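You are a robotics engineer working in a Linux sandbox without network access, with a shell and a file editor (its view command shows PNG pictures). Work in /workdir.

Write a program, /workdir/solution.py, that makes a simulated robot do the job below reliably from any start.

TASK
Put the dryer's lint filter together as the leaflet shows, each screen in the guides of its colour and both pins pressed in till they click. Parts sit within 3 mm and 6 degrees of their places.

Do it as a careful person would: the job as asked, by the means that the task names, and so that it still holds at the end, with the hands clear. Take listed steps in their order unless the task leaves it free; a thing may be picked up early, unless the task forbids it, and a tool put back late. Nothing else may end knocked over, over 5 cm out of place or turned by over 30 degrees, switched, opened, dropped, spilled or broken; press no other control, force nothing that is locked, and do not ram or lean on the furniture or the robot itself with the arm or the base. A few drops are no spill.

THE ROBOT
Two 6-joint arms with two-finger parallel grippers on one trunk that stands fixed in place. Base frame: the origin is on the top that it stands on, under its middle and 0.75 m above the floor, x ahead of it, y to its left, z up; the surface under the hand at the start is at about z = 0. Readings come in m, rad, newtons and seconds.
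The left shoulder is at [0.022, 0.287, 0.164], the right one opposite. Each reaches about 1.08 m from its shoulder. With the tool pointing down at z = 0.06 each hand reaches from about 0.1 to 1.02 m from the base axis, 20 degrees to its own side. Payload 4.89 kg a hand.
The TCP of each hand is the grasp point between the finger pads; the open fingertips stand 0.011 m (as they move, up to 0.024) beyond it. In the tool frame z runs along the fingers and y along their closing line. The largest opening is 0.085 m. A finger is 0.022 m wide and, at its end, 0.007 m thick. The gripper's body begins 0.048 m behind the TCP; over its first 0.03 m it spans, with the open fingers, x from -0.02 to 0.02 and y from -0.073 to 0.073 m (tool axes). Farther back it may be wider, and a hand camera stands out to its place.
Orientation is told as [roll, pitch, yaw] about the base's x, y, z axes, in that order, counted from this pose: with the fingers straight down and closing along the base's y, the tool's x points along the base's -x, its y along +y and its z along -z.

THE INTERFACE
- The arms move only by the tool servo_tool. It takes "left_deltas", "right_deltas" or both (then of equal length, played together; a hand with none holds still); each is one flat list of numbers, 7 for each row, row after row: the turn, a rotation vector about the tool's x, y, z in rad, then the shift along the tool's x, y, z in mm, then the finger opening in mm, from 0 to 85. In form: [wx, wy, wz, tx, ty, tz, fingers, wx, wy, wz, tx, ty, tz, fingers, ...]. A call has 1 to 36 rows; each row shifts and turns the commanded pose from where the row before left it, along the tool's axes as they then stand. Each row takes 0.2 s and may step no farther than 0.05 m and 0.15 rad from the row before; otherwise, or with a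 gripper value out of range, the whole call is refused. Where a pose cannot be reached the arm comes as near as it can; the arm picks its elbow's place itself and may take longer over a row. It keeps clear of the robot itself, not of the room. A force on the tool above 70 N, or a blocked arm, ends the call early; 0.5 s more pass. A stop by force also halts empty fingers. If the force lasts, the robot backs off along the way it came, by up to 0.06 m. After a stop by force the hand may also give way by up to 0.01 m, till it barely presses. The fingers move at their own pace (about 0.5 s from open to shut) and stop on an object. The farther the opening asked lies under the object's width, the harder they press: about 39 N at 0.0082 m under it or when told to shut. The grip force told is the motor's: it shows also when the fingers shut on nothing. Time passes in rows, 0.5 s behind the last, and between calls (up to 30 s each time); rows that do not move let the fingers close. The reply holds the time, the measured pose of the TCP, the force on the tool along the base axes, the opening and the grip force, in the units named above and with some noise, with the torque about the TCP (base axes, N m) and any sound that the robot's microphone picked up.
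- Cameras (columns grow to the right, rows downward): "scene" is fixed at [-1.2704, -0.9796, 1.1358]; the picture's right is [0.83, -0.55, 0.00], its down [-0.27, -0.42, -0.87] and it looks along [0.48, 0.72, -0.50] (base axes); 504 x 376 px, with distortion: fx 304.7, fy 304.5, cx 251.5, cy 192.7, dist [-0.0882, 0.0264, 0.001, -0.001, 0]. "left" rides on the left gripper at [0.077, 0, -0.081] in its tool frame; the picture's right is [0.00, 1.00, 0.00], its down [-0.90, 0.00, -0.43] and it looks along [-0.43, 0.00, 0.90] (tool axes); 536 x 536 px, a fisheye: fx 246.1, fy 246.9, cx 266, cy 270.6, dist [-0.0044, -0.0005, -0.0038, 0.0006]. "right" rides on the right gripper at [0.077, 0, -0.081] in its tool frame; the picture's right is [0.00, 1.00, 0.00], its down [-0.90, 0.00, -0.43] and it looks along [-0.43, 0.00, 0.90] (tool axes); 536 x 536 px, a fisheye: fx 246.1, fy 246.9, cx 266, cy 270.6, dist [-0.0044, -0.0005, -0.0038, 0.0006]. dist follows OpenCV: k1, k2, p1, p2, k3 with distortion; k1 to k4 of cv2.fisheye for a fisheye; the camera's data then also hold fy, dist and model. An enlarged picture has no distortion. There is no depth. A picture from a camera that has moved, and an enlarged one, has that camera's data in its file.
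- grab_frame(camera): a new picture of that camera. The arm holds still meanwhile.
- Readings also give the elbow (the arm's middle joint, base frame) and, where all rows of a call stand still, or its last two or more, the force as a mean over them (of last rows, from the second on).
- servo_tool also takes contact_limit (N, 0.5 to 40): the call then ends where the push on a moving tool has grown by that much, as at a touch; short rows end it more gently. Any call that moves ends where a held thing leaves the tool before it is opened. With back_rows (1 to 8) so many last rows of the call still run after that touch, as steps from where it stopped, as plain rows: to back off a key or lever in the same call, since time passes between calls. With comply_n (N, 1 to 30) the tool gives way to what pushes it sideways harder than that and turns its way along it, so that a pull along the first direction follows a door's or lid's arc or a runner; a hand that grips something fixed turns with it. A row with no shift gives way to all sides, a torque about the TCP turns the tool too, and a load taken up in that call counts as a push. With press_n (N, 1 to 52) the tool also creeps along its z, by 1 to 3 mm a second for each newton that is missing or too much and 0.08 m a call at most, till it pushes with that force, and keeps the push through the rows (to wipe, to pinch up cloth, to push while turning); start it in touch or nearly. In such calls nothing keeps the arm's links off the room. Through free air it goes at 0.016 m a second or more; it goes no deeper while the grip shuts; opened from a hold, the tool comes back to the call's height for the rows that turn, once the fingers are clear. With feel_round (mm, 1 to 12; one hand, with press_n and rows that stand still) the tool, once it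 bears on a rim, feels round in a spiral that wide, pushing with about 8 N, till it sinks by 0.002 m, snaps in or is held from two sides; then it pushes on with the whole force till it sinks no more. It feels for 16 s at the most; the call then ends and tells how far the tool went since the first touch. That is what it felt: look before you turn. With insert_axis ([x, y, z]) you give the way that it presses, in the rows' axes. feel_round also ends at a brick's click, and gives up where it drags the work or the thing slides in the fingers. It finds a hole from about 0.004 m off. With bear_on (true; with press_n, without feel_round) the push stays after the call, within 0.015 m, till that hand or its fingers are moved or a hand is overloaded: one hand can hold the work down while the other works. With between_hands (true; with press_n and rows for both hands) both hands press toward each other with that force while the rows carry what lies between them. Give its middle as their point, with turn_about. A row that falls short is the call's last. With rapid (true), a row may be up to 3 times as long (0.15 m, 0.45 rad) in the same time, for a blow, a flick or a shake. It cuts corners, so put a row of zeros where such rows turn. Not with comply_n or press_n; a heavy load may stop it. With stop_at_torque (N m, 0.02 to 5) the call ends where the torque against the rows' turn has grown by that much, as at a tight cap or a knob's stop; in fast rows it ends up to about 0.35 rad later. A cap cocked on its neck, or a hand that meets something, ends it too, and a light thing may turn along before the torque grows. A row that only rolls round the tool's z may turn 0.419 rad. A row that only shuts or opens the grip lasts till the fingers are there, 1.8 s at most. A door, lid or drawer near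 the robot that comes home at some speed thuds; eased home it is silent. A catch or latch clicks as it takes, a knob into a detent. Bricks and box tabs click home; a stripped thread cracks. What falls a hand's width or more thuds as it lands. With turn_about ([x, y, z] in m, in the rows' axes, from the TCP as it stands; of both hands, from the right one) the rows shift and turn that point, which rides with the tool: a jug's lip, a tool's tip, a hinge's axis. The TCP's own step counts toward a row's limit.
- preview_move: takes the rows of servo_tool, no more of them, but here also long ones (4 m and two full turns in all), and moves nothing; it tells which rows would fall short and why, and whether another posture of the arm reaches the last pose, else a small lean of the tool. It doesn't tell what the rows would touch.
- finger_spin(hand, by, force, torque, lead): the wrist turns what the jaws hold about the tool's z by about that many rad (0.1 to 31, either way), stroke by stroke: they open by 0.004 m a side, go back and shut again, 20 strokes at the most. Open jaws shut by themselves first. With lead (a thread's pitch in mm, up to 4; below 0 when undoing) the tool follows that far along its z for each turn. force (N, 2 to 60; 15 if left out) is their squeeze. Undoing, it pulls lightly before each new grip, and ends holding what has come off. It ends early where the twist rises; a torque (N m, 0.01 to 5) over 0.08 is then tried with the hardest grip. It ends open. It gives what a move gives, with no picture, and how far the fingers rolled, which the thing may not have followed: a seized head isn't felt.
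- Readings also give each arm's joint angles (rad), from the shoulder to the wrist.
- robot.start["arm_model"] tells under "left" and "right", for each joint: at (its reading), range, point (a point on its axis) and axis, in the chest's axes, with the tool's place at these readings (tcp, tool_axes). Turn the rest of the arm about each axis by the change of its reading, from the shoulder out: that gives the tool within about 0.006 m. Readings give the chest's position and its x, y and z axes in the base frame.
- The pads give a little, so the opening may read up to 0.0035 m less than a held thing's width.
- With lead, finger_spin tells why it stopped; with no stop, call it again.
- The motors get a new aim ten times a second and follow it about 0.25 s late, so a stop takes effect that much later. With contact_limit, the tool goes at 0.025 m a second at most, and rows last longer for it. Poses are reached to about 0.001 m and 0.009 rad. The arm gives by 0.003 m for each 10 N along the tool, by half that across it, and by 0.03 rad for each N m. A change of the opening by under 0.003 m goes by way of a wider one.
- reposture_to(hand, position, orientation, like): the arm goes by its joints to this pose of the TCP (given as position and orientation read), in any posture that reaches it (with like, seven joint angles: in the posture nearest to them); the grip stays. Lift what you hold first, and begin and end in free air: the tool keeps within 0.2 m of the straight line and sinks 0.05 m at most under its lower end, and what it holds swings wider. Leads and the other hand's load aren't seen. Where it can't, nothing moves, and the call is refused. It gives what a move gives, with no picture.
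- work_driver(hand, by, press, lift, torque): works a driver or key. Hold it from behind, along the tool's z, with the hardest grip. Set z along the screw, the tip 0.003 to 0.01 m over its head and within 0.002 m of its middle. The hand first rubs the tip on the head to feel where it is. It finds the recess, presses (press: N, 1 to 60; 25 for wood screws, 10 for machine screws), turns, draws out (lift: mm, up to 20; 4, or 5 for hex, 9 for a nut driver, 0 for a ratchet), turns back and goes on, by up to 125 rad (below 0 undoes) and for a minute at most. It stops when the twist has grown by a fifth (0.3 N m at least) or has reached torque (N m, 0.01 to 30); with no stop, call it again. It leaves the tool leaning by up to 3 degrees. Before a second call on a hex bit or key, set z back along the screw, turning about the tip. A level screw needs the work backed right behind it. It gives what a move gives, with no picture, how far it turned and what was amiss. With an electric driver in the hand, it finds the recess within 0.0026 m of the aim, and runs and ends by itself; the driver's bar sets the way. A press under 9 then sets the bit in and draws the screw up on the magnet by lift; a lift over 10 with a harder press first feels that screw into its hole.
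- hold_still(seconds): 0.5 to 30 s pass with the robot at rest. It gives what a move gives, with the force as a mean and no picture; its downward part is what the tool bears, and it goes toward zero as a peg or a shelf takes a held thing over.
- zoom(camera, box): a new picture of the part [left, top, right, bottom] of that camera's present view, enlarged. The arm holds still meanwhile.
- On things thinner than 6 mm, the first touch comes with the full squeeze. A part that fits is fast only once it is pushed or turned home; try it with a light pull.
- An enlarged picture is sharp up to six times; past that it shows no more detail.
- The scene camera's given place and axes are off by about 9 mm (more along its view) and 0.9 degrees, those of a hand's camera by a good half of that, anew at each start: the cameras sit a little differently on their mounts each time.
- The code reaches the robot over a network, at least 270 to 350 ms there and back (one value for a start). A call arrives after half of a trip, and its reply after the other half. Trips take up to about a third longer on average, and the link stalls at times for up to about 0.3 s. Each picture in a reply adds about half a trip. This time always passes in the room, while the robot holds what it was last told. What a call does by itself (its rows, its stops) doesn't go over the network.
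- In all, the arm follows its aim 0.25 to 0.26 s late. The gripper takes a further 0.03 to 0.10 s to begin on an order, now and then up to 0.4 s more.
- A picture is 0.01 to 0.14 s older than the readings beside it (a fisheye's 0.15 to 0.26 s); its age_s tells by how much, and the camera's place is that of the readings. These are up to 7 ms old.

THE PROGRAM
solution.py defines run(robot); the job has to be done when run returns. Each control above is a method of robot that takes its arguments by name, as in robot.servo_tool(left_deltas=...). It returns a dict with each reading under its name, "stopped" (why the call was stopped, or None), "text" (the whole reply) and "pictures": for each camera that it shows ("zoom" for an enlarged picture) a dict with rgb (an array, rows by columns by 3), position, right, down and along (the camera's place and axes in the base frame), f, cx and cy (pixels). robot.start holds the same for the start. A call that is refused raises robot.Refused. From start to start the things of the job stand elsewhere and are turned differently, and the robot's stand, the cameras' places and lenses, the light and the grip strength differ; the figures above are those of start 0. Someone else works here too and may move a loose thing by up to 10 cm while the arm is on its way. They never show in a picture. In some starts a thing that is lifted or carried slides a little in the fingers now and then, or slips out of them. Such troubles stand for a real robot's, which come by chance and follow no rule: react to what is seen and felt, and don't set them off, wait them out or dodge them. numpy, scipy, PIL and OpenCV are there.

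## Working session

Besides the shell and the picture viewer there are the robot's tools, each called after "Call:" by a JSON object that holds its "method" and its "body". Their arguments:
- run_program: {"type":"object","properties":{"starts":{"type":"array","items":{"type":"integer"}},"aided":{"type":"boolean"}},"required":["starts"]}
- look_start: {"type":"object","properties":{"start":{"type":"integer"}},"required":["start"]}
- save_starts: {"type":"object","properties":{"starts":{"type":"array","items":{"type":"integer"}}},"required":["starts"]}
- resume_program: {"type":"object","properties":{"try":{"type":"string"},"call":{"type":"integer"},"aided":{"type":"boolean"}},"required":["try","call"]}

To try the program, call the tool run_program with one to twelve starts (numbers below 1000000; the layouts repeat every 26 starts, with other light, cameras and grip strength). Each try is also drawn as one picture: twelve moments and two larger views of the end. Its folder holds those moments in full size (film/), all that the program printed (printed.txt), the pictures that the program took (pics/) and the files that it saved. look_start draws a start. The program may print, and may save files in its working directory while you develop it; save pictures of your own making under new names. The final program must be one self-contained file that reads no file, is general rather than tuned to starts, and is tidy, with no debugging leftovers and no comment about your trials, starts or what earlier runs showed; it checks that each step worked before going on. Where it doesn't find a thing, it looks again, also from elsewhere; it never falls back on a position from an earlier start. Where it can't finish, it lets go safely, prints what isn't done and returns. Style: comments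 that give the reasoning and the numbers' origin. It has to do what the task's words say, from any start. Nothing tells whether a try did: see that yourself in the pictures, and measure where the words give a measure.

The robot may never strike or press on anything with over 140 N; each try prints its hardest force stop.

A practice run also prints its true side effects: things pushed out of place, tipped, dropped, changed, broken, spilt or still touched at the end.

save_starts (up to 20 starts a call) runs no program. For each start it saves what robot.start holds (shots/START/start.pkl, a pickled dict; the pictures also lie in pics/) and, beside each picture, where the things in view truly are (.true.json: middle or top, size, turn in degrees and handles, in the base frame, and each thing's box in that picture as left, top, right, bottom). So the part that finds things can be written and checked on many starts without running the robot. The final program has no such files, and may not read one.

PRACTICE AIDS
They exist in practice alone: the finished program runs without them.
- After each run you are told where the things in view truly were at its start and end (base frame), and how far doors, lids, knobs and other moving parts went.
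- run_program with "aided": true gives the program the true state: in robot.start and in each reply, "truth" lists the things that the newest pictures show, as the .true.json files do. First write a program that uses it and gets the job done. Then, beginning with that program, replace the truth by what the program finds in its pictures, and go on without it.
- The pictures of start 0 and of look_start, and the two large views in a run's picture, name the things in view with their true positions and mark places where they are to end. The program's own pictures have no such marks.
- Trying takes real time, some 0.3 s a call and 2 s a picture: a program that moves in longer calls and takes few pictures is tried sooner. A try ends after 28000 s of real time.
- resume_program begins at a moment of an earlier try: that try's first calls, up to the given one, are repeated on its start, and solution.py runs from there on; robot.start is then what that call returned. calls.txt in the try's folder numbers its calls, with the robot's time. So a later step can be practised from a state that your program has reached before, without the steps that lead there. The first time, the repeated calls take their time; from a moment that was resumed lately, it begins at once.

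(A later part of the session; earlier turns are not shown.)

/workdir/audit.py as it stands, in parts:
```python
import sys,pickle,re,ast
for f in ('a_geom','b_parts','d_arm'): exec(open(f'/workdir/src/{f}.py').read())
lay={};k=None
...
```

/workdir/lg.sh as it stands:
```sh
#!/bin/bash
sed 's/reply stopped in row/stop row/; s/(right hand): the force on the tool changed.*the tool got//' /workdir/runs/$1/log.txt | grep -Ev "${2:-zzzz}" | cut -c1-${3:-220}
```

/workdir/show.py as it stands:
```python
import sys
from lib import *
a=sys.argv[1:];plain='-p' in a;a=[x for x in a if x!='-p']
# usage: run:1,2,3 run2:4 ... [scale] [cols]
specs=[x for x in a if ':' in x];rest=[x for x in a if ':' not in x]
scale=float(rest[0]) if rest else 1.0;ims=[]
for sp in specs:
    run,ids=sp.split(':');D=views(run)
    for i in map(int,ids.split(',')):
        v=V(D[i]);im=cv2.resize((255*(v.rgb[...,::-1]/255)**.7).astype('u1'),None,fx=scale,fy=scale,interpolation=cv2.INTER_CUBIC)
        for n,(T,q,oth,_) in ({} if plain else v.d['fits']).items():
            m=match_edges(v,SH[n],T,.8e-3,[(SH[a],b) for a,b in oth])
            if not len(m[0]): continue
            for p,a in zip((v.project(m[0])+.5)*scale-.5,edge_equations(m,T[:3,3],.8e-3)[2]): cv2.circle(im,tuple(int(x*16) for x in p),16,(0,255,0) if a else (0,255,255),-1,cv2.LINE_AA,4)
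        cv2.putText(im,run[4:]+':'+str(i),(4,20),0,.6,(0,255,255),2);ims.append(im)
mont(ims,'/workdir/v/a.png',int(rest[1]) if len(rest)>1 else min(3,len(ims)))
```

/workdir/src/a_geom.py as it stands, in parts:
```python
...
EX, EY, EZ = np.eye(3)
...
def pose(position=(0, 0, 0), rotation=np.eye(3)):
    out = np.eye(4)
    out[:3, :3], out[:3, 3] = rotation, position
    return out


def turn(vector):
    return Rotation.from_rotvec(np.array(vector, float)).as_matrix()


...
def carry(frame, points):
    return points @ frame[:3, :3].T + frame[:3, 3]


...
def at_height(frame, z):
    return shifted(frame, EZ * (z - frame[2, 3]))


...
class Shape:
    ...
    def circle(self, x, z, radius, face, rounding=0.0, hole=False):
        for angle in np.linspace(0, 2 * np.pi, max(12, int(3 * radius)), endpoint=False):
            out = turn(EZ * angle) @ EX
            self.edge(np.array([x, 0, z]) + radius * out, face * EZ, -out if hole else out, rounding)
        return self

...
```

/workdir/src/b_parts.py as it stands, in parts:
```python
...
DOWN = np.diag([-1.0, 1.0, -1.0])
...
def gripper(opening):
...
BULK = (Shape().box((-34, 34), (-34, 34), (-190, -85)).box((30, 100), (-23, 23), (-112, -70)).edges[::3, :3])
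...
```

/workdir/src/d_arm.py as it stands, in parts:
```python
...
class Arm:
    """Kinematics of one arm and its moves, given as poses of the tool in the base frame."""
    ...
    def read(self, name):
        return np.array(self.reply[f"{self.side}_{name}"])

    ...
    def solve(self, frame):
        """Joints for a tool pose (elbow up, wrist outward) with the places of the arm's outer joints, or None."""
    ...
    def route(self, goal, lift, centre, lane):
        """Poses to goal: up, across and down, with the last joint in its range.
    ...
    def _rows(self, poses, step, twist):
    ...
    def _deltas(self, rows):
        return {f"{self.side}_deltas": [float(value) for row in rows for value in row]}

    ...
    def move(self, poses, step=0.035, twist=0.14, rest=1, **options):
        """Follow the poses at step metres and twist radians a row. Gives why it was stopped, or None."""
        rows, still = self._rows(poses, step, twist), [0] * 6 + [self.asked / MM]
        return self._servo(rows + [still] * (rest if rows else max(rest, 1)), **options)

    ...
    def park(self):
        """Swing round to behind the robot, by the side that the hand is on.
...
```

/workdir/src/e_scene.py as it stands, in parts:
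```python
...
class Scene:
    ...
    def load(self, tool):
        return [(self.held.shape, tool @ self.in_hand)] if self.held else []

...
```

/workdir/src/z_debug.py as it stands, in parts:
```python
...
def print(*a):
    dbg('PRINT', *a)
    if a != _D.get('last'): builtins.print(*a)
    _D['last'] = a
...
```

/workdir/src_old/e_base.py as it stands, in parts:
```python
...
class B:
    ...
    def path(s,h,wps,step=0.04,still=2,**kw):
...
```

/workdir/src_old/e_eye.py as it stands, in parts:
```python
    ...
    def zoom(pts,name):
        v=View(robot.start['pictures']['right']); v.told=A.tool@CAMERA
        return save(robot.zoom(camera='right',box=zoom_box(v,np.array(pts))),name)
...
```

```bash
cd /workdir; ./lg.sh 014_start21 'follow|hold' 330 | tail -42 | head -24
```

```text
904.3 v86 c442   preview right hand would fall short: row 3, 4, 5, 6 (row 3: the arm would meet the robot's body; short by 0.049 m and 0.454 rad; another posture of the arm reaches the last pose)
904.3 v86 c443   preview right hand would fall short: row 3, 4, 5, 6 (row 3: the arm would meet the robot's body; short by 0.049 m and 0.454 rad; another posture of the arm reaches the last pose)
904.3 v86 c444   preview right hand would fall short: row 3, 4, 5, 6, 7 (row 3: the arm would meet the robot's body; short by 0.017 m and 0.175 rad; another posture of the arm reaches the last pose)
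904.3 v86 c445   preview right hand would fall short: row 3, 4, 5, 6, 7 (row 3: the arm would meet the robot's body; short by 0.017 m and 0.175 rad; another posture of the arm reaches the last pose)
904.3 v86 c445 PRINT the pin can't be brought to its place; looking again
930.0 v86 c455 plan 6.9 0.021 <82.2 236.6 22.4|179.9 -60.1 -4.3> 9
939.3 v88 c461 inspect pin <108.0 233.8 12.1|109.1 89.4 -75.4> 0.998 0.984
939.3 v88 c462 plan 6.78 0.021 <81.9 235.9 24.3|180.0 -60.0 -4.4> 9
958.6 v88 c468 gripped 0.0205 [0.62 -0.07 -0.08 -1.76 3.34 2.36]
960.5 v88 c470   preview right hand would fall short: row 3, 4, 5 (row 3: the arm would meet the robot's body; short by 0.101 m and 0.838 rad; another posture of the arm reaches the last pose)
960.5 v88 c471   preview right hand would fall short: row 3, 4, 5 (row 3: the arm would meet the robot's body; short by 0.101 m and 0.838 rad; another posture of the arm reaches the last pose)
960.5 v88 c472   preview right hand would fall short: row 3, 4, 5, 6 (row 3: the arm would meet the robot's body; short by 0.051 m and 0.471 rad; another posture of the arm reaches the last pose)
960.5 v88 c473   preview right hand would fall short: row 3, 4, 5, 6 (row 3: the arm would meet the robot's body; short by 0.051 m and 0.471 rad; another posture of the arm reaches the last pose)
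960.5 v88 c474   preview right hand would fall short: row 3, 4, 5, 6, 7 (row 3: the arm would meet the robot's body; short by 0.018 m and 0.175 rad; another posture of the arm reaches the last pose)
960.5 v88 c475   preview right hand would fall short: row 3, 4, 5, 6, 7 (row 3: the arm would meet the robot's body; short by 0.018 m and 0.175 rad; another posture of the arm reaches the last pose)
960.5 v88 c475 PRINT the pin can't be brought to its place; looking again
986.0 v88 c485 plan 6.58 0.021 <83.4 236.2 25.3|180.0 -60.0 -4.4> 15
996.7 v90 c491 inspect pin <109.2 234.3 11.3|-103.4 -89.1 98.7> 0.984 0.984
996.7 v90 c492 plan 6.69 0.021 <83.1 236.5 23.5|180.0 -60.0 -4.7> 9
1017.0 v90 c498 gripped 0.0208 [0.90 0.02 0.52 1.01 0.12 3.24]
1018.8 v90 c500   preview right hand would fall short: row 3, 4, 5 (row 3: the arm would meet the robot's body; short by 0.098 m and 0.803 rad; another posture of the arm reaches the last pose)
1018.8 v90 c501   preview right hand would fall short: row 3, 4, 5 (row 3: the arm would meet the robot's body; short by 0.098 m and 0.803 rad; another posture of the arm reaches the last pose)
1018.8 v90 c502   preview right hand would fall short: row 3, 4, 5, 6 (row 3: the arm would meet the robot's body; short by 0.047 m and 0.436 rad; another posture of the arm reaches the last pose)
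1018.8 v90 c503   preview right hand would fall short: row 3, 4, 5, 6 (row 3: the arm would meet the robot's body; short by 0.047 m and 0.436 rad; another posture of the arm reaches the last pose)
```

```bash
cd /workdir; ./lg.sh 014_start21 'follow|hold' 260 | grep -n -B14 -A14 "missed the pin" | cut -c1-250; grep -A18 "^== 21 " lay.txt | grep -E "pin|board|housing|foam"; grep "survey pin" runs/014_start21/log.txt | cut -c1-200
```

```text
52-470.1 v62 c279 lowered -0.167 0 [0.00 0.00] [-0.12 -0.48 0.17 2.21 -0.30 0.99]
53-482.9 v63 c286 seated cover [-0.26 -0.69 -0.05 12 6.38 -2.20] 0.887 (0.844 0.777 0.809 0.84 0.887 0.852)
54-482.9 v63 c287 plan 2.7 0.021 <152.3 7.5 48.5|180.0 15.0 -56.9> 192
55-499.4 v65 c293 inspect pin <148.9 13.8 20.5|-0.7 0.4 -133.9> 0.753 0.755
56-499.4 v65 c294 plan 2.66 0.021 <152.1 8.4 49.1|-180.0 15.0 -58.9> 189
57-523.7 v65 c300 gripped 0.0208 [0.58 0.72 0.26 -4.75 0.52 1.10]
58-551.0 v69 c314 lowered 1.07 0 [0.00 0.00] [0.77 0.73 -1.07 -3.25 9.38 -2.16]
59-553.6 v69 c315   reply heard: snap <407.2 75.7 77.0|-180.0 15.5 -149.5> [-3.80 -4.60 23] [-0.05 0.05 -0.03]
60-553.6 v69 c315 pushed <412.5 79.1 47.7|-0.1 -0.8 30.4> [-3.80 -4.60 23]
61-568.9 v71 c323 seated pin [-0.60 0.68 0.77 -4.41 1.81 -3.08] 0.885 (0.885 0.711 0.368 0.289 0.179)
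62-568.9 v71 c324 plan 0.856 0.021 <134.7 232.5 48.4|180.0 -0.0 127.6> 337
63-598.6 v73 c330 inspect pin <135.9 232.1 20.0|0.5 2.3 132.5> 0.902 0.826
64-598.6 v73 c331 plan 0.85 0.021 <135.9 232.1 49.5|-180.0 0.0 132.5> 327
65-675.7 v73 c337 gripped 0.0121 [-0.17 0.88 -0.38 -6.39 -0.43 0.81]
66:677.3 v73 c338 PRINT the fingers missed the pin; looking again
67-681.2 v73 c341 plan 0.916 0.021 <135.9 232.1 49.5|-180.0 0.0 162.5> 327
68-694.8 v75 c347 inspect pin <113.6 231.1 25.4|15.2 28.4 -133.2> 0.218 0.333
69-694.8 v75 c347 PRINT the pin isn't where it was; looking again
70-711.5 v78 c357 survey pin ((<104.6 234.2 9.3|-177.6 87.4 -1.3> 0.922))
71-711.5 v78 c358 plan 8.67 0.021 <89.5 235.2 26.4|-180.0 27.6 176.2> 6
72-728.3 v80 c364 inspect pin <105.8 234.8 10.7|-90.2 -2.6 86.2> 0.945 0.951
73-728.3 v80 c365 plan 7.22 0.021 <79.7 236.5 22.8|180.0 -60.2 -3.8> 9
74-759.3 v82 c371 inspect pin <105.1 235.1 11.3|-107.9 89.5 68.2> 0.972 0.984
75-759.3 v82 c372 plan 6.69 0.021 <79.0 236.9 23.5|180.0 -60.0 -3.9> 9
76-781.2 v82 c378 gripped 0.0204 [-0.27 -0.08 0.28 0.23 3.19 -5.80]
77-783.0 v82 c380   preview right hand would fall short: row 3, 4, 5 (row 3: the arm would meet the robot's body; short by 0.102 m and 0.82 rad; another posture of the arm reaches the last pose)
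78-783.0 v82 c381   preview right hand would fall short: row 3, 4, 5 (row 3: the arm would meet the robot's body; short by 0.102 m and 0.82 rad; another posture of the arm reaches the last pose)
79-783.0 v82 c382   preview right hand would fall short: row 3, 4, 5, 6 (row 3: the arm would meet the robot's body; short by 0.05 m and 0.454 rad; another posture of the arm reaches the last pose)
80-783.0 v82 c383   preview right hand would fall short: row 3, 4, 5, 6 (row 3: the arm would meet the robot's body; short by 0.05 m and 0.454 rad; another posture of the arm reaches the last pose)
   filter foam block [0.119, 0.16, 0.03] [0.024, 0.078, 0.06] -58.0  [0.0, 0.06] 
   filter foam block [0.169, 0.329, 0.012] [0.024, 0.078, 0.06] 1.0 90 [0.0, 0.024] 
   filter housing [0.32, 0.026, 0.026] [0.236, 0.108, 0.052] -149.0  [0.0, 0.052] 
   lint filter fittings board [0.317, -0.268, 0.01] [0.246, 0.25, 0.02] -89.0  [0.0, 0.02] 
   lint filter parts board [0.318, 0.248, 0.017] [0.17, 0.22, 0.034] -93.0  [0.0, 0.034] 
   locking pin [0.135, 0.233, 0.02] [0.021, 0.021, 0.04] -158.0  [0.0, 0.04] 
   locking pin [0.149, 0.014, 0.02] [0.021, 0.021, 0.04] -9.0  [0.0, 0.04] 
 47.6 v9 c27 survey pin ((<148.9 12.8 19.9|1.5 -0.4 138.1> 0.996) (<134.7 232.5 18.9|-0.1 -2.5 112.6> 0.994))
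711.5 v78 c357 survey pin ((<104.6 234.2 9.3|-177.6 87.4 -1.3> 0.922))
```

```bash
cd /workdir; ls runs/014_start21 runs/014_start21/film; sed -n 326,342p runs/014_start21/calls.txt | cut -c1-250; cat runs/014_start21/printed.txt; python3 show.py 014_start21:72,73,74,75 0.7 4 -p
```

```text
runs/014_start21:
calls.txt
film
film.png
log.txt
path.pkl
pics
printed.txt
solution.py
views.pkl

runs/014_start21/film:
00_0s.png
01_37s.png
02_82s.png
03_122s.png
04_174s.png
05_249s.png
06_352s.png
07_494s.png
08_703s.png
09_834s.png
10_975s.png
11_1106s.png
326 595.2 s servo_tool
327 595.8 s zoom
328 596.5 s preview_move
329 598.6 s servo_tool
330 599.1 s zoom
331 609.2 s preview_move
332 609.8 s preview_move
333 634.0 s servo_tool
334 667.5 s servo_tool
335 669.9 s servo_tool
336 672.3 s servo_tool
337 675.7 s servo_tool
338 677.3 s servo_tool
339 679.4 s servo_tool
340 681.2 s servo_tool
341 688.8 s preview_move
342 689.3 s preview_move
the fingers missed the pin; looking again
the pin isn't where it was; looking again
the pin can't be brought to its place; looking again
not fitted: pin
```

View /workdir/v/a.png

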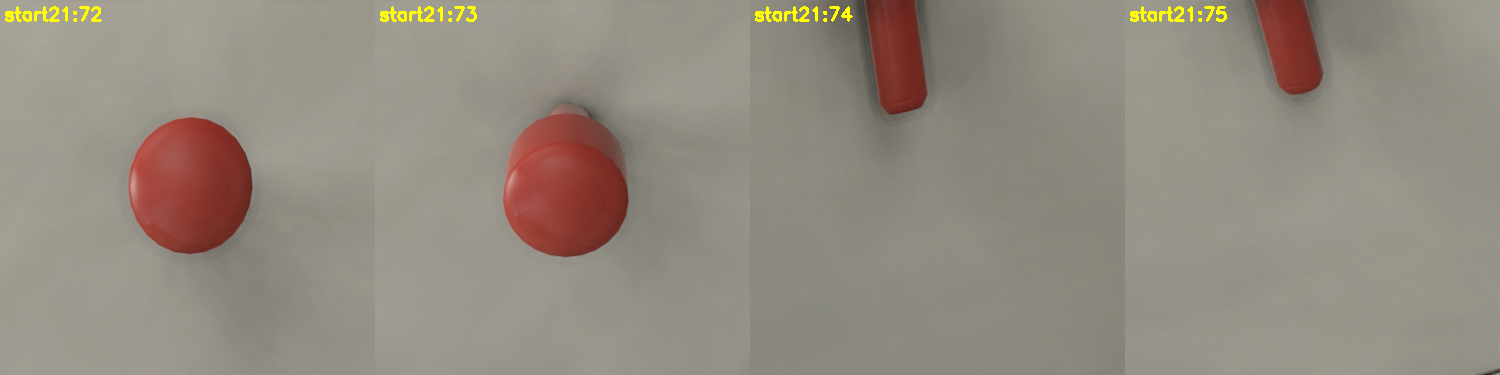

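```bash
cd /workdir; python3 - <<'E'
import pickle,numpy as np
from scipy.spatial.transform import Rotation
p,s=pickle.load(open('/workdir/runs/014_start21/path.pkl','rb'))
for t,side,poses,op,held in p:
    if 560<t<682: print(t,op,[ (np.round(x[:3,3]*1e3).tolist(),np.round(Rotation.from_matrix(x[:3,:3]).as_euler('xyz',True)).tolist()) for x in poses])
E
for r in runs/014_start{9,10,13,14,15,21}; do awk -v r=$r '{d=$2-p; if(d>12) printf "%s:%s:%.0f ",$1,$4,d; p=$2} END{print r}' $r/calls.txt; tail -1 $r/log.txt; done
```

```text
560.5 0.026000000000000002 [([408.0, 75.0, 97.0], [180.0, 15.0, -150.0]), ([408.0, 75.0, 138.0], [180.0, 15.0, -150.0])]
568.9 0.085 [([408.0, 75.0, 138.0], [180.0, 15.0, -150.0]), ([408.0, 75.0, 138.0], [180.0, 15.0, -150.0]), ([250.0, 75.0, 138.0], [180.0, 15.0, -150.0]), ([250.0, 74.0, 141.0], [176.0, 10.0, -173.0]), ([250.0, 72.0, 144.0], [175.0, 5.0, 165.0]), ([250.0, 71.0, 147.0], [177.0, 1.0, 143.0]), ([250.0, 69.0, 150.0], [180.0, 0.0, 120.0]), ([396.0, 69.0, 150.0], [180.0, 0.0, 120.0]), ([396.0, 69.0, 150.0], [180.0, 0.0, 120.0])]
595.2 0.085 [([395.0, 71.0, 151.0], [180.0, 0.0, 121.0]), ([395.0, 71.0, 151.0], [180.0, 0.0, 121.0]), ([250.0, 71.0, 151.0], [180.0, 0.0, 121.0]), ([174.0, 163.0, 155.0], [180.0, -0.0, 128.0]), ([174.0, 163.0, 155.0], [180.0, -0.0, 128.0]), ([174.0, 163.0, 155.0], [180.0, -0.0, 128.0])]
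598.6 0.085 [([176.0, 163.0, 155.0], [180.0, -0.0, 127.0]), ([176.0, 163.0, 155.0], [180.0, -0.0, 127.0]), ([176.0, 163.0, 155.0], [180.0, -0.0, 127.0]), ([135.0, 232.0, 135.0], [180.0, -0.0, 128.0]), ([135.0, 232.0, 135.0], [180.0, -0.0, 128.0]), ([135.0, 232.0, 135.0], [180.0, -0.0, 128.0])]
634.0 0.037000000000000005 [([134.0, 233.0, 136.0], [-180.0, 0.0, 128.0]), ([134.0, 233.0, 136.0], [-180.0, 0.0, 128.0]), ([134.0, 233.0, 136.0], [-180.0, 0.0, 128.0]), ([136.0, 232.0, 135.0], [-180.0, 0.0, 133.0]), ([136.0, 232.0, 135.0], [-180.0, 0.0, 133.0]), ([136.0, 232.0, 135.0], [-180.0, 0.0, 133.0])]
667.5 0.037000000000000005 [([136.0, 233.0, 135.0], [-180.0, 0.0, 132.0]), ([136.0, 232.0, 79.0], [-180.0, 0.0, 133.0])]
669.9 0.037000000000000005 [([136.0, 231.0, 80.0], [180.0, 0.0, 133.0]), ([136.0, 232.0, 59.0], [-180.0, 0.0, 133.0])]
672.3 0.037000000000000005 [([136.0, 231.0, 60.0], [180.0, -0.0, 133.0]), ([136.0, 232.0, 49.0], [-180.0, 0.0, 133.0])]
679.4 0.037000000000000005 [([136.0, 233.0, 49.0], [-180.0, 0.0, 133.0]), ([136.0, 233.0, 136.0], [-180.0, 0.0, 133.0])]
27:preview_move:15 302:preview_move:14 309:preview_move:16 328:servo_tool:22 329:servo_tool:32 340:preview_move:30 347:preview_move:17 runs/014_start9
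773.2 v82 c378 real 1.98e+03 cpu 170
27:preview_move:12 97:preview_move:23 189:servo_tool:12 313:zoom:23 314:zoom:30 338:preview_move:30 runs/014_start10
901.0 v93 c412 real 2.06e+03 cpu 216
27:preview_move:17 177:zoom:25 293:preview_move:12 313:servo_tool:24 314:servo_tool:32 331:preview_move:30 runs/014_start13
775.0 v79 c361 real 1.93e+03 cpu 175
28:preview_move:19 325:servo_tool:25 326:servo_tool:32 361:preview_move:30 368:preview_move:18 runs/014_start14
857.8 v90 c415 real 2e+03 cpu 197
27:preview_move:17 318:preview_move:18 332:zoom:30 333:zoom:30 362:preview_move:28 369:preview_move:20 runs/014_start15
841.6 v90 c399 real 2e+03 cpu 183
28:preview_move:14 324:preview_move:20 333:servo_tool:24 334:servo_tool:34 365:preview_move:20 runs/014_start21
1105.4 v92 c545 real 2.22e+03 cpu 227
```

```bash
cd /workdir; cp solution.py sol_014.py; cat > solution.py <<'E'
import numpy as np, cv2
def run(robot):
    ims=[]
    def look():
        r=robot.zoom(camera='right',box=[176.,130.,356.,310.]); ims.append(cv2.resize(np.asarray(r['pictures']['zoom']['rgb'],'u1')[...,::-1],(300,300)))
        print(r['right_opening'],r['right_position'],[(t['centre'],t.get('tilt')) for t in r.get('truth',[]) if 'pin' in t['name']])
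    look()
    for w in ([34.2,31.4,28.7],[25.6],[22.5],[19.4],[12]):
        robot.servo_tool(right_deltas=[x for o in w for x in [0,0,0,0,0,0,o]]); look()
    cv2.imwrite('grip.png',np.hstack(ims))
E
```

```text
(no output)
```

Call:
{"method": "resume_program", "body": {"try": "014_start21", "call": 336, "aided": true}}

```text
start 21: the program crashed; ended at 673 s after 1 calls; force stops 0; side effects: none; picture: runs/015_start21/film.png
truly, at the start (base frame, m): filter housing middle [0.32, 0.026, 0.026], turned -149.0 degrees; orange mesh screen middle [0.37, 0.19, 0.039], turned -93.0 degrees; green mesh screen middle [0.376, 0.3, 0.039], turned -93.0 degrees; purple mesh screen middle [0.373, 0.245, 0.039], turned -93.0 degrees; filter foam block middle [0.119, 0.16, 0.03], turned -58.0 degrees; filter foam block middle [0.169, 0.329, 0.012], turned 1.0 degrees; seal frame middle [0.253, -0.269, 0.023], turned -89.0 degrees; filter cover middle [0.383, -0.267, 0.032], turned -89.0 degrees; locking pin middle [0.149, 0.014, 0.02], turned -9.0 degrees; locking pin middle [0.135, 0.233, 0.02], turned -158.0 degrees; lint filter parts board middle [0.318, 0.248, 0.017], turned -93.0 degrees; lint filter leaflet middle [0.56, 0.018, 0.133], turned -90.0 degrees; trolley castor middle [0.307, 0.433, 0.028], turned to 0.0 degrees (shut 0.0, open 360.0); trolley wheel middle [0.302, 0.433, 0.015], turned to 0.0 degrees (shut 0.0, open 360.0); cream trolley middle [0.488, 0.525, 0.382], turned -90.0 degrees; lint filter fittings board middle [0.317, -0.268, 0.01], turned -89.0 degrees
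truly, at the end (base frame, m): filter housing middle [0.32, 0.025, 0.026], turned -150.0 degrees; orange mesh screen middle [0.372, 0.055, 0.038], turned -150.0 degrees; green mesh screen middle [0.319, 0.026, 0.038], turned 30.0 degrees; purple mesh screen middle [0.268, -0.004, 0.038], turned -150.0 degrees; filter foam block middle [0.346, 0.039, 0.037], turned -150.0 degrees; filter foam block middle [0.294, 0.009, 0.037], turned 30.0 degrees; seal frame middle [0.32, 0.024, 0.043], turned 30.0 degrees; filter cover middle [0.32, 0.025, 0.07], turned -150.0 degrees; locking pin middle [0.412, 0.078, 0.048], turned -101.0 degrees; locking pin middle [0.105, 0.235, 0.011], turned -92.0 degrees; lint filter parts board middle [0.318, 0.248, 0.017], turned -93.0 degrees; trolley wheel middle [0.302, 0.433, 0.015], turned to 0.0 degrees (shut 0.0, open 360.0); trolley castor middle [0.307, 0.433, 0.028], turned to 0.0 degrees (shut 0.0, open 360.0); trolley wheel middle [0.302, 0.617, 0.015], turned to 0.0 degrees (shut 0.0, open 360.0); trolley castor middle [0.307, 0.617, 0.028], turned to 0.0 degrees (shut 0.0, open 360.0); top white drawer unit drawer middle [0.169, -0.17, -0.111], slid to 0.0 (shut 0.0, open 0.475)
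truly, parts that move: trolley castor turns from 0 (shut) to 360 (open) degrees: 0 at the start, 0 to 0 on the way, 0 at the end; trolley wheel turns from 0 (shut) to 360 (open) degrees: 0 at the start, 0 to 0 on the way, 0 at the end; top white drawer unit drawer slides from 0 (shut) to 475 (open) mm: 0 at the start, 0 to 0 on the way, 0 at the end; trolley castor turns from 0 (shut) to 360 (open) degrees: 0 at the start, 0 to 0 on the way, 0 at the end; trolley wheel turns from 0 (shut) to 360 (open) degrees: 0 at the start, 0 to 0 on the way, 0 at the end; trolley castor turns from 0 (shut) to 360 (open) degrees: 0 at the start, 0 to 0 on the way, 0 at the end; trolley wheel turns from 0 (shut) to 360 (open) degrees: 0 at the start, 0 to 0 on the way, 0 at the end; second white drawer unit drawer slides from 0 (shut) to 475 (open) mm: 0 at the start, 0 to 0 on the way, 0 at the end
Traceback (most recent call last):
  File "solution.py", line 7, in run
    look()
    ~~~~^^
  File "solution.py", line 6, in look
    print(r['right_opening'],r['right_position'],[(t['centre'],t.get('tilt')) for t in r.get('truth',[]) if 'pin' in t['name']])
          ~^^^^^^^^^^^^^^^^^
KeyError: 'right_opening'
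```

```bash
cd /workdir; cat > solution.py <<'E'
import numpy as np, cv2
def run(robot):
    ims=[]
    def look():
        r=robot.zoom(camera='right',box=[176.,130.,356.,310.]); ims.append(cv2.resize(np.asarray(r['pictures']['zoom']['rgb'],'u1')[...,::-1],(300,300)))
        print([(t['centre'],t.get('tilt')) for t in r.get('truth',[]) if 'pin' in t['name']])
    look()
    for k in range(4):
        robot.servo_tool(right_deltas=[0,0,0,0,0,4,37]*2); look()
    cv2.imwrite('grip.png',np.hstack(ims))
E
```

```text
(no output)
```

Call:
{"method": "resume_program", "body": {"try": "014_start21", "call": 334, "aided": true}}

```text
start 21: the program ran to its end; ended at 675 s after 9 calls; force stops 0; side effects: none; picture: runs/016_start21/film.png
truly, at the start (base frame, m): filter housing middle [0.32, 0.026, 0.026], turned -149.0 degrees; orange mesh screen middle [0.37, 0.19, 0.039], turned -93.0 degrees; green mesh screen middle [0.376, 0.3, 0.039], turned -93.0 degrees; purple mesh screen middle [0.373, 0.245, 0.039], turned -93.0 degrees; filter foam block middle [0.119, 0.16, 0.03], turned -58.0 degrees; filter foam block middle [0.169, 0.329, 0.012], turned 1.0 degrees; seal frame middle [0.253, -0.269, 0.023], turned -89.0 degrees; filter cover middle [0.383, -0.267, 0.032], turned -89.0 degrees; locking pin middle [0.149, 0.014, 0.02], turned -9.0 degrees; locking pin middle [0.135, 0.233, 0.02], turned -158.0 degrees; lint filter parts board middle [0.318, 0.248, 0.017], turned -93.0 degrees; lint filter leaflet middle [0.56, 0.018, 0.133], turned -90.0 degrees; trolley castor middle [0.307, 0.433, 0.028], turned to 0.0 degrees (shut 0.0, open 360.0); trolley wheel middle [0.302, 0.433, 0.015], turned to 0.0 degrees (shut 0.0,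 open 360.0); cream trolley middle [0.488, 0.525, 0.382], turned -90.0 degrees; lint filter fittings board middle [0.317, -0.268, 0.01], turned -89.0 degrees
truly, at the end (base frame, m): filter housing middle [0.32, 0.025, 0.026], turned -150.0 degrees; orange mesh screen middle [0.372, 0.055, 0.038], turned -150.0 degrees; green mesh screen middle [0.319, 0.026, 0.038], turned 30.0 degrees; purple mesh screen middle [0.268, -0.004, 0.038], turned -150.0 degrees; filter foam block middle [0.346, 0.039, 0.037], turned -150.0 degrees; filter foam block middle [0.294, 0.009, 0.037], turned 30.0 degrees; seal frame middle [0.32, 0.024, 0.043], turned 30.0 degrees; filter cover middle [0.32, 0.025, 0.07], turned -150.0 degrees; locking pin middle [0.412, 0.078, 0.048], turned -101.0 degrees; locking pin middle [0.105, 0.235, 0.011], turned -92.0 degrees; lint filter parts board middle [0.318, 0.248, 0.017], turned -93.0 degrees; trolley wheel middle [0.302, 0.433, 0.015], turned to 0.0 degrees (shut 0.0, open 360.0); trolley castor middle [0.307, 0.433, 0.028], turned to 0.0 degrees (shut 0.0, open 360.0); trolley wheel middle [0.302, 0.617, 0.015], turned to 0.0 degrees (shut 0.0, open 360.0); trolley castor middle [0.307, 0.617, 0.028], turned to 0.0 degrees (shut 0.0, open 360.0); top white drawer unit drawer middle [0.169, -0.17, -0.111], slid to 0.0 (shut 0.0, open 0.475)
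truly, parts that move: trolley castor turns from 0 (shut) to 360 (open) degrees: 0 at the start, 0 to 0 on the way, 0 at the end; trolley wheel turns from 0 (shut) to 360 (open) degrees: 0 at the start, 0 to 0 on the way, 0 at the end; top white drawer unit drawer slides from 0 (shut) to 475 (open) mm: 0 at the start, 0 to 0 on the way, 0 at the end; trolley castor turns from 0 (shut) to 360 (open) degrees: 0 at the start, 0 to 0 on the way, 0 at the end; trolley wheel turns from 0 (shut) to 360 (open) degrees: 0 at the start, 0 to 0 on the way, 0 at the end; trolley castor turns from 0 (shut) to 360 (open) degrees: 0 at the start, 0 to 0 on the way, 0 at the end; trolley wheel turns from 0 (shut) to 360 (open) degrees: 0 at the start, 0 to 0 on the way, 0 at the end; second white drawer unit drawer slides from 0 (shut) to 475 (open) mm: 0 at the start, 0 to 0 on the way, 0 at the end
[([0.412, 0.078, 0.048], 0), ([0.105, 0.235, 0.011], 91)]
[([0.412, 0.078, 0.048], 0), ([0.105, 0.235, 0.011], 91)]
[([0.412, 0.078, 0.048], 0), ([0.105, 0.235, 0.011], 91)]
[([0.412, 0.078, 0.048], 0), ([0.105, 0.235, 0.011], 91)]
[([0.412, 0.078, 0.048], 0), ([0.105, 0.235, 0.011], 91)]
```

```bash
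cd /workdir; cat > moved.py <<'E'
import re,ast,glob,sys,numpy as np
lay={}
for l in open('lay.txt'):
    if l.startswith('=='): k=int(l.split()[1]); lay[k]=[]
    else:
        m=re.match(r'\s+(.*?) (\[.*?\])',l)
        if m: lay[k].append((m[1],np.array(ast.literal_eval(m[2]))))
for f in sorted(glob.glob(f'runs/{sys.argv[1]}_*/log.txt')):
    k=int(f.split('start')[1].split('/')[0]); out=[]
    for l in open(f):
        m=re.match(r'\s*(\S+) .* (?:inspect (\S+).*?|(find_housing)) <(\S+) (\S+) .*?> (\S+)',l)
        if m and float(m[6])>.6:
            n=m[2] or 'housing'; p=np.array([float(m[4]),float(m[5])])/1e3
            d=[np.linalg.norm(c[:2]-p) for nm,c in lay[k%26] if n in nm]
            if d and min(d)>.008: out.append((m[1],n,round(min(d)*1e3)))
    print(f.split('/')[1],out[:5])
E
python3 moved.py '01[0-4]'
cat > /tmp/tail.py <<'E'

def dbg(*a): pass
def dbg_reply(a): pass
def run(robot):
    import pickle
    Arm(robot,'left').park(); arm=Arm(robot,'right')
    arm.move([at_height(arm.tool,.36),pose([.3,.1,.25],DOWN)])
    rnd=np.random.default_rng(1); out=[]
    while len(out)<700:
        lean=rnd.choice([0,.26,.52,.79,1.05]); a=rnd.uniform(-np.pi,np.pi); yaw=rnd.uniform(-2.2,2.2)
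        T=pose([rnd.uniform(-.08,.26),rnd.uniform(-.3,.4),rnd.uniform(.03,.2)],turn(lean*turn(EZ*a)@EX)@turn(EZ*yaw)@DOWN)
        r=arm.route(T,lambda f:f,np.zeros(3),.5)
        if r is None or any(arm.solve(f) is None for f in r): continue
        rows=arm._rows([pose([.33,T[1,3]*.5,.25],f[:3,:3]) for f in r[1:]]+[T],1.,1.5)
        try: t=robot.preview_move(**arm._deltas(rows))['text']
        except robot.Refused: continue
        out.append((T,len(rows),t))
    pickle.dump((out,{k:v for k,v in robot.start.items() if k!='pictures'}),open('reach.pkl','wb'))
E
cat src/{a_geom,b_parts,d_arm}.py /tmp/tail.py > solution.py
```

```text
010_start0 []
010_start1 []
011_start0 []
011_start1 []
011_start2 []
011_start4 []
012_start22 []
012_start24 []
012_start3 []
012_start6 []
013_start15 [('516.0', 'pin', 58)]
013_start19 []
013_start22 []
013_start24 []
013_start3 []
013_start38 []
013_start6 []
013_start7 []
014_start10 []
014_start11 []
014_start13 []
014_start14 []
014_start15 []
014_start17 []
014_start21 [('728.3', 'pin', 29), ('759.3', 'pin', 30), ('820.2', 'pin', 29), ('880.5', 'pin', 27), ('939.3', 'pin', 27)]
014_start24 []
014_start38 []
014_start5 []
014_start8 []
014_start9 []
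```

Call:
{"method": "run_program", "body": {"starts": [0]}}

```text
start 0: the program ran to its end; ended at 246 s after 702 calls; force stops 0; side effects: none; picture: runs/017_start0/film.png
truly, at the start (base frame, m): filter housing middle [0.186, 0.017, 0.026], turned -55.0 degrees; orange mesh screen middle [0.365, 0.198, 0.039], turned -90.0 degrees; green mesh screen middle [0.365, 0.308, 0.039], turned -90.0 degrees; purple mesh screen middle [0.365, 0.253, 0.039], turned -90.0 degrees; filter foam block middle [0.383, 0.085, 0.03], turned -99.0 degrees; filter foam block middle [0.142, 0.272, 0.03], turned 26.0 degrees; seal frame middle [0.261, -0.254, 0.023], turned -90.0 degrees; filter cover middle [0.391, -0.254, 0.032], turned -90.0 degrees; locking pin middle [0.38, 0.035, 0.02], turned -115.0 degrees; locking pin middle [0.358, 0.152, 0.02], turned 55.0 degrees; lint filter leaflet middle [0.56, 0.018, 0.133], turned -90.0 degrees; lint filter parts board middle [0.31, 0.253, 0.017], turned -90.0 degrees; cream trolley middle [0.488, 0.525, 0.382], turned -90.0 degrees; trolley castor middle [0.307, 0.433, 0.028], turned to 0.0 degrees (shut 0.0, open 360.0); lint filter fittings board middle [0.325, -0.254, 0.01], turned -90.0 degrees; trolley wheel middle [0.302, 0.433, 0.015], turned to 0.0 degrees (shut 0.0, open 360.0)
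truly, at the end (base frame, m): filter housing middle [0.186, 0.017, 0.026], turned -55.0 degrees; orange mesh screen middle [0.365, 0.198, 0.039], turned -90.0 degrees; green mesh screen middle [0.365, 0.308, 0.039], turned -90.0 degrees; purple mesh screen middle [0.365, 0.253, 0.039], turned -90.0 degrees; filter foam block middle [0.383, 0.085, 0.03], turned -99.0 degrees; filter foam block middle [0.142, 0.272, 0.03], turned 26.0 degrees; seal frame middle [0.261, -0.254, 0.023], turned -90.0 degrees; filter cover middle [0.391, -0.254, 0.032], turned -90.0 degrees; locking pin middle [0.38, 0.035, 0.02], turned -115.0 degrees; locking pin middle [0.358, 0.152, 0.02], turned 55.0 degrees; lint filter parts board middle [0.31, 0.253, 0.017], turned -90.0 degrees; lint filter leaflet middle [0.56, 0.018, 0.133], turned -90.0 degrees; trolley castor middle [0.307, 0.433, 0.028], turned to 0.0 degrees (shut 0.0, open 360.0); trolley wheel middle [0.302, 0.433, 0.015], turned to 0.0 degrees (shut 0.0, open 360.0); lint filter fittings board middle [0.325, -0.254, 0.01], turned -90.0 degrees
truly, parts that move: trolley castor turns from 0 (shut) to 360 (open) degrees: 0 at the start, 0 to 0 on the way, 0 at the end; trolley wheel turns from 0 (shut) to 360 (open) degrees: 0 at the start, 0 to 0 on the way, 0 at the end
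```

```bash
cd /workdir; cat > t21.py <<'E'
import pickle,re,collections
for f in ('a_geom','b_parts','d_arm'): exec(open(f'/workdir/src/{f}.py').read())
np.set_printoptions(precision=3,suppress=True,linewidth=200)
out,start=pickle.load(open('runs/017_start0/reach.pkl','rb'))
class R: pass
r=R(); r.start=start; arm=Arm(r,'right')
print(arm.offset,arm.wrist,arm.length,arm.upper,arm.fore)
print(collections.Counter(re.sub(r'[\d.,]+ ?','',t)[:110] for _,_,t in out))
rows=[]
for T,n,t in out:
    m=re.search(r'\(row (\d+): ([^;]*);',t)
    if m and int(m[1])<n: continue
    j,w=arm.solve(T); h=arm.mirror*j[0]; ahead,across=turn(EZ*h)[:,:2].T
    elbow=arm.points[0]+arm.upper*(np.sin(j[1])*ahead+np.cos(j[1])*EZ); end=w[1]-arm.offset*across
    s=np.linspace(0,1,30)[:,None]
    f=elbow+s*(end-elbow); k=np.linalg.norm(f[:,:2],axis=1).argmin()
    up=arm.points[0]+s*(elbow-arm.points[0])+.138*across; ku=np.linalg.norm(up[:,:2],axis=1).argmin()
    hp=np.vstack([carry(T,BULK),carry(T,gripper(.085).corners)])
    rows.append((bool(m),np.linalg.norm(f[k,:2]),f[k,2],np.linalg.norm(up[ku,:2]),up[ku,2],np.linalg.norm(w[1,:2]),w[1,2],np.linalg.norm(w[0,:2]),w[0,2],np.linalg.norm(hp[:,:2],axis=1).min(),*T[:3,3],j[3],m[2][-12:] if m else ''))
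A=np.array([x[:-1] for x in rows],float); bad=A[:,0]>0
print(len(A),bad.sum()); 
for c,n in ((1,'fore'),(3,'upper'),(5,'wrist'),(7,'hand'),(9,'tool')): print(n,np.sort(A[~bad,c])[:8])
lim={c:np.sort(A[~bad,c])[0] for c in (1,3,5,7,9)}
for x in rows:
    if x[0] and all(x[c]>lim[c]+.012 for c in lim): print(np.array(x[1:-1]),x[-1])
E
python3 t21.py | head -70
```

```text
0.13401054608630994 0.09996702248217454 0.2420127753510722 0.4250701045973036 0.39194636367828384
Counter({'every row is in reach': 447, "right hand would fall short: row (row : the arm would meet the robot's body; short by m and rad; no clear post": 146, 'right hand would fall short: row (row : the arm would meet the other arm; short by m and rad; no clear posture': 65, "right hand would fall short: row (row : the arm would meet the robot's body; short by m and rad; another postu": 20, 'right hand would fall short: row (row : joint at its end (is at the shoulder); short by m and rad; no clear po': 15, 'right hand would fall short: row (row : joint at its end (is at the shoulder); short by m and rad; another pos': 6, 'right hand would fall short: row (row : the arm would meet the other arm; short by m and rad; another posture ': 1})
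676 229
fore [0.034 0.036 0.046 0.05  0.051 0.052 0.055 0.065]
upper [0.029 0.062 0.065 0.068 0.069 0.076 0.077 0.08 ]
wrist [0.01  0.019 0.021 0.023 0.028 0.037 0.04  0.046]
hand [0.037 0.041 0.047 0.048 0.051 0.059 0.061 0.062]
tool [0.002 0.003 0.003 0.003 0.003 0.003 0.005 0.005]
[ 0.416  0.426  0.29   0.164  0.285  0.417  0.309  0.368  0.208  0.107 -0.281  0.158  2.443] robot's body
[0.071 0.285 0.232 0.541 0.072 0.245 0.14  0.288 0.122 0.009 0.225 0.078 1.947] robot's body
[ 0.413  0.401  0.293  0.164  0.28   0.401  0.283  0.378  0.213  0.12  -0.283  0.144  2.536] robot's body
[ 0.054  0.424  0.172  0.491  0.222  0.328  0.308  0.369  0.257 -0.012  0.392  0.159  1.309] he other arm
[0.111 0.407 0.074 0.418 0.319 0.354 0.396 0.29  0.216 0.104 0.242 0.12  0.802] he other arm
[ 0.256  0.289  0.39   0.164  0.195  0.289  0.099  0.289  0.017  0.01  -0.098  0.047  2.569] robot's body
[ 0.424  0.345  0.286  0.164  0.29   0.345  0.304  0.345  0.227  0.126 -0.276  0.103  2.7  ] robot's body
[ 0.424  0.409  0.286  0.169  0.29   0.409  0.306  0.409  0.23   0.13  -0.278  0.167  2.536] robot's body
[0.182 0.375 0.121 0.492 0.165 0.209 0.235 0.278 0.238 0.116 0.377 0.108 1.691] he other arm
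[0.122 0.403 0.081 0.436 0.279 0.277 0.334 0.193 0.124 0.111 0.134 0.073 1.112] he other arm
[0.159 0.395 0.088 0.457 0.236 0.232 0.327 0.274 0.31  0.196 0.386 0.064 1.374] he other arm
[0.109 0.467 0.13  0.481 0.264 0.436 0.363 0.436 0.308 0.017 0.363 0.193 0.957] he other arm
[ 0.375  0.339  0.38   0.164  0.325  0.339  0.228  0.339  0.192 -0.013 -0.227  0.097  2.695] robot's body
[0.09  0.248 0.106 0.443 0.089 0.09  0.139 0.174 0.144 0.08  0.31  0.053 1.836] robot's body
[ 0.205  0.187  0.364  0.567  0.293  0.187  0.247  0.216  0.024 -0.006 -0.054  0.095  2.566] robot's body
[ 0.096  0.408  0.387  0.588  0.057  0.408  0.078  0.408  0.036 -0.04   0.067  0.166  1.975] robot's body
[ 0.183  0.422  0.069  0.432  0.336  0.359  0.4    0.282  0.214 -0.025  0.275  0.162  0.869] he other arm
[ 0.391  0.348  0.344  0.164  0.305  0.348  0.225  0.348  0.14   0.036 -0.223  0.106  2.68 ] robot's body
[0.175 0.424 0.143 0.509 0.201 0.305 0.299 0.305 0.255 0.122 0.273 0.063 1.494] he other arm
[0.208 0.375 0.07  0.375 0.383 0.267 0.466 0.212 0.295 0.073 0.347 0.042 0.8  ] robot's body
[ 0.283  0.292  0.362  0.164  0.178  0.292  0.143  0.206  0.137 -0.072 -0.293  0.086  2.541] robot's body
[0.141 0.433 0.103 0.467 0.269 0.341 0.365 0.316 0.224 0.052 0.301 0.082 1.122] he other arm
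[ 0.422  0.414  0.288  0.164  0.288  0.414  0.297  0.414  0.26   0.149 -0.256  0.172  2.519] robot's body
[ 0.079  0.43   0.232  0.543  0.139  0.371  0.206  0.3    0.029 -0.077  0.031  0.13   1.556] robot's body
[0.116 0.418 0.197 0.532 0.145 0.337 0.231 0.386 0.218 0.035 0.349 0.176 1.571] he other arm
[ 0.415  0.398  0.342  0.164  0.332  0.398  0.253  0.373  0.206 -0.03  -0.292  0.139  2.566] robot's body
[ 0.403  0.582  0.269  0.582  0.446  0.312  0.492  0.229  0.267  0.196 -0.204  0.109  2.511] robot's body
[ 0.121  0.442  0.155  0.506  0.207  0.351  0.305  0.369  0.271 -0.007  0.353  0.135  1.339] he other arm
[0.126 0.401 0.07  0.424 0.3   0.292 0.397 0.266 0.274 0.055 0.331 0.033 1.002] he other arm
[0.128 0.428 0.153 0.507 0.198 0.331 0.297 0.331 0.258 0.043 0.294 0.089 1.403] he other arm
[ 0.202  0.291  0.41   0.164  0.17   0.291  0.082  0.246  0.059  0.159 -0.161  0.125  2.466] robot's body
[ 0.155  0.377  0.21   0.547  0.098  0.301  0.172  0.235  0.029  0.11  -0.003  0.065  1.798] robot's body
[0.109 0.458 0.162 0.507 0.216 0.388 0.315 0.376 0.215 0.063 0.28  0.142 1.246] he other arm
[ 0.153  0.377  0.423  0.164  0.148  0.377  0.071  0.377  0.022 -0.062 -0.033  0.135  2.247] robot's body
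[ 0.126  0.44   0.103  0.462  0.281  0.382  0.374  0.343  0.282 -0.045  0.297  0.133  0.984] he other arm
[ 0.354  0.305  0.401  0.164  0.325  0.305  0.227  0.286  0.201  0.065 -0.286  0.076  2.755] robot's body
[ 0.384  0.344  0.321  0.164  0.268  0.344  0.226  0.3    0.131 -0.025 -0.229  0.09   2.661] robot's body
[ 0.219  0.295  0.366  0.589  0.118  0.295  0.06   0.27   0.021  0.052 -0.087  0.036  2.381] robot's body
[ 0.192  0.405  0.137  0.506  0.191  0.263  0.239  0.176  0.018  0.072 -0.001  0.056  1.603] robot's body
[ 0.255  0.176  0.262  0.566  0.216  0.176  0.166  0.263  0.014 -0.021  0.047  0.142  2.688] robot's body
[0.136 0.411 0.13  0.491 0.2   0.28  0.3   0.278 0.22  0.116 0.277 0.044 1.446] robot's body
[ 0.117  0.328  0.32   0.58   0.026  0.328  0.083  0.34   0.046 -0.057  0.12   0.107  2.057] robot's body
[ 0.198  0.368  0.122  0.493  0.156  0.19   0.248  0.213  0.205 -0.003  0.298  0.042  1.77 ] he other arm
[ 0.273  0.216  0.353  0.587  0.227  0.216  0.139  0.263  0.022  0.058 -0.041  0.053  2.711] robot's body
[0.145 0.409 0.15  0.509 0.173 0.286 0.273 0.286 0.198 0.067 0.265 0.044 1.549] robot's body
[0.089 0.312 0.107 0.444 0.137 0.123 0.197 0.202 0.189 0.123 0.336 0.081 1.68 ] he other arm
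[0.119 0.234 0.179 0.522 0.032 0.188 0.121 0.228 0.098 0.166 0.172 0.057 2.017] robot's body
[ 0.125  0.272  0.399  0.579  0.244  0.272  0.23   0.211  0.096 -0.062 -0.162  0.041  2.258] robot's body
[ 0.078  0.396  0.176  0.507  0.171  0.292  0.265  0.318  0.198 -0.028  0.321  0.084  1.518] he other arm
[ 0.374  0.355  0.31   0.164  0.24   0.355  0.246  0.287  0.118  0.019 -0.19   0.117  2.487] robot's body
[ 0.303  0.497  0.167  0.497  0.45   0.415  0.521  0.349  0.326  0.232 -0.269  0.179  2.454] robot's body
[0.048 0.436 0.177 0.493 0.231 0.355 0.324 0.339 0.214 0.021 0.278 0.129 1.245] he other arm
[0.165 0.403 0.052 0.411 0.34  0.331 0.434 0.296 0.294 0.032 0.358 0.086 0.825] he other arm
[0.18  0.417 0.086 0.456 0.272 0.267 0.371 0.271 0.302 0.095 0.366 0.037 1.259] he other arm
[0.114 0.392 0.316 0.579 0.029 0.378 0.123 0.372 0.039 0.054 0.101 0.138 1.888] robot's body
[0.135 0.421 0.072 0.432 0.315 0.371 0.402 0.322 0.24  0.08  0.275 0.112 0.839] he other arm
[ 0.23   0.353  0.408  0.164  0.197  0.353  0.098  0.353  0.032 -0.029 -0.094  0.111  2.439] robot's body
[ 0.373  0.342  0.235  0.247  0.311  0.361  0.379  0.327  0.207  0.155 -0.212  0.117  2.662] robot's body
[ 0.402  0.414  0.264  0.244  0.309  0.44   0.368  0.42   0.23   0.159 -0.262  0.186  2.455] robot's body
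[ 0.424  0.376  0.286  0.173  0.298  0.365  0.335  0.365  0.288  0.199 -0.27   0.123  2.632] robot's body
[ 0.4    0.414  0.262  0.317  0.342  0.319  0.41   0.292  0.259  0.216 -0.207  0.082  2.726] robot's body
[ 0.419  0.323  0.289  0.164  0.285  0.323  0.291  0.24   0.171 -0.069 -0.208  0.119  2.727] robot's body
```

View /workdir/runs/014_start21/film.png

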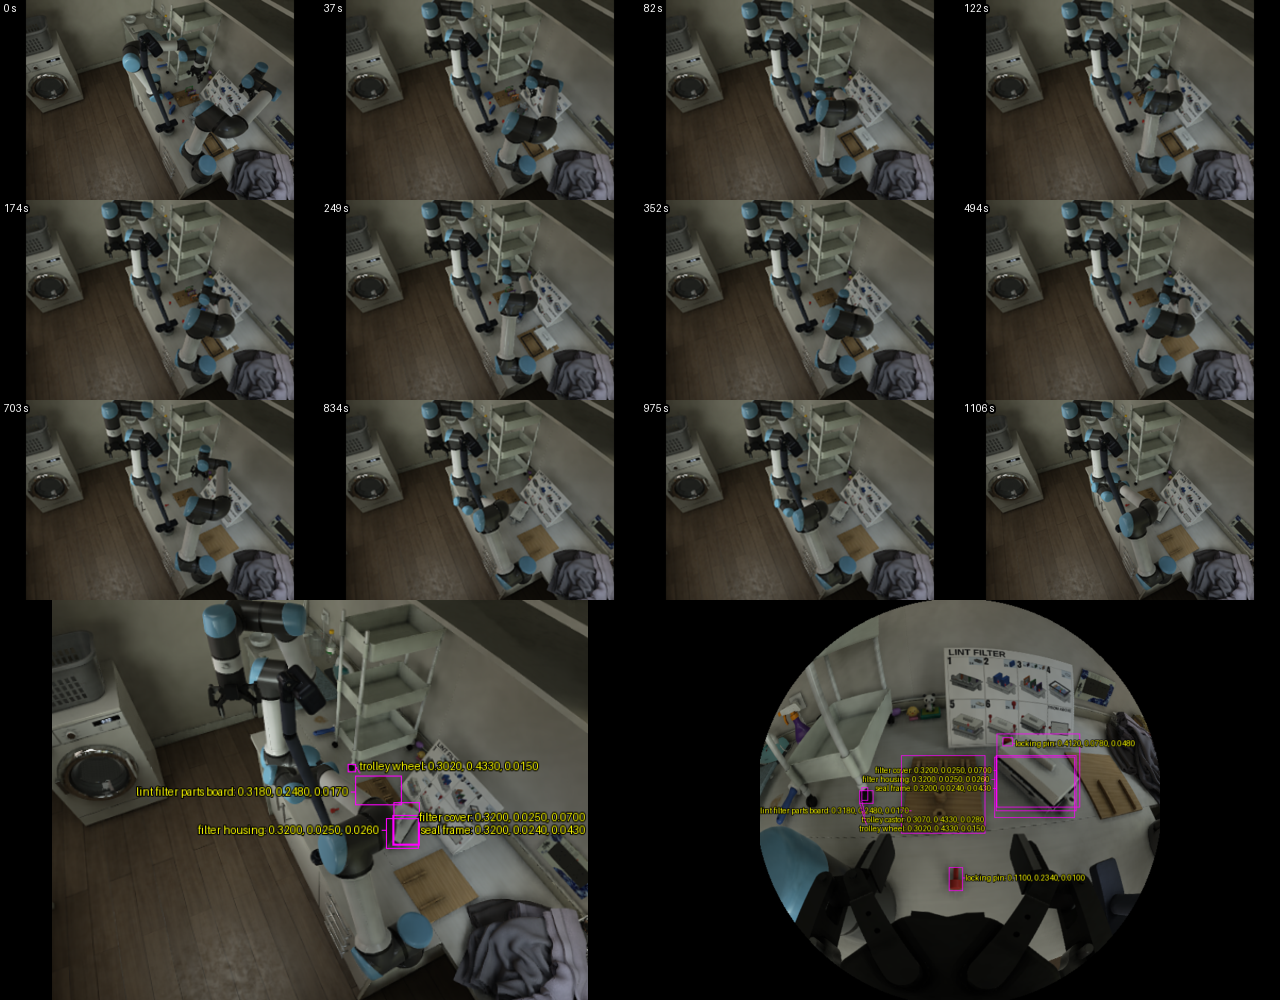

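```bash
cd /workdir; cat >> t21.py <<'E'
im=np.full((760,5*380,3),255,'u1')
for T,n,t in out:
    m=re.search(r'\(row (\d+): ([^;]*);',t)
    if m and int(m[1])<n: continue
    lean=int(round(np.arccos(min(1,-T[2,2]))/.262)); P=lambda p:(int(lean*380+100+p[0]*1e3),int(430-p[1]*1e3))
    c=(0,160,0) if not m else (0,0,255) if 'body' in m[2] else (255,0,0) if 'other' in m[2] else (0,0,0)
    cv2.circle(im,P(T[:3,3]),4,c,-1); cv2.line(im,P(T[:3,3]),P(T[:3,3]-.04*T[:3,2]),c,1); cv2.circle(im,P([0,0]),50,(0,0,0),1)
cv2.imwrite('v/a.png',im)
E
python3 t21.py >/dev/null
```

```text
(no output)
```

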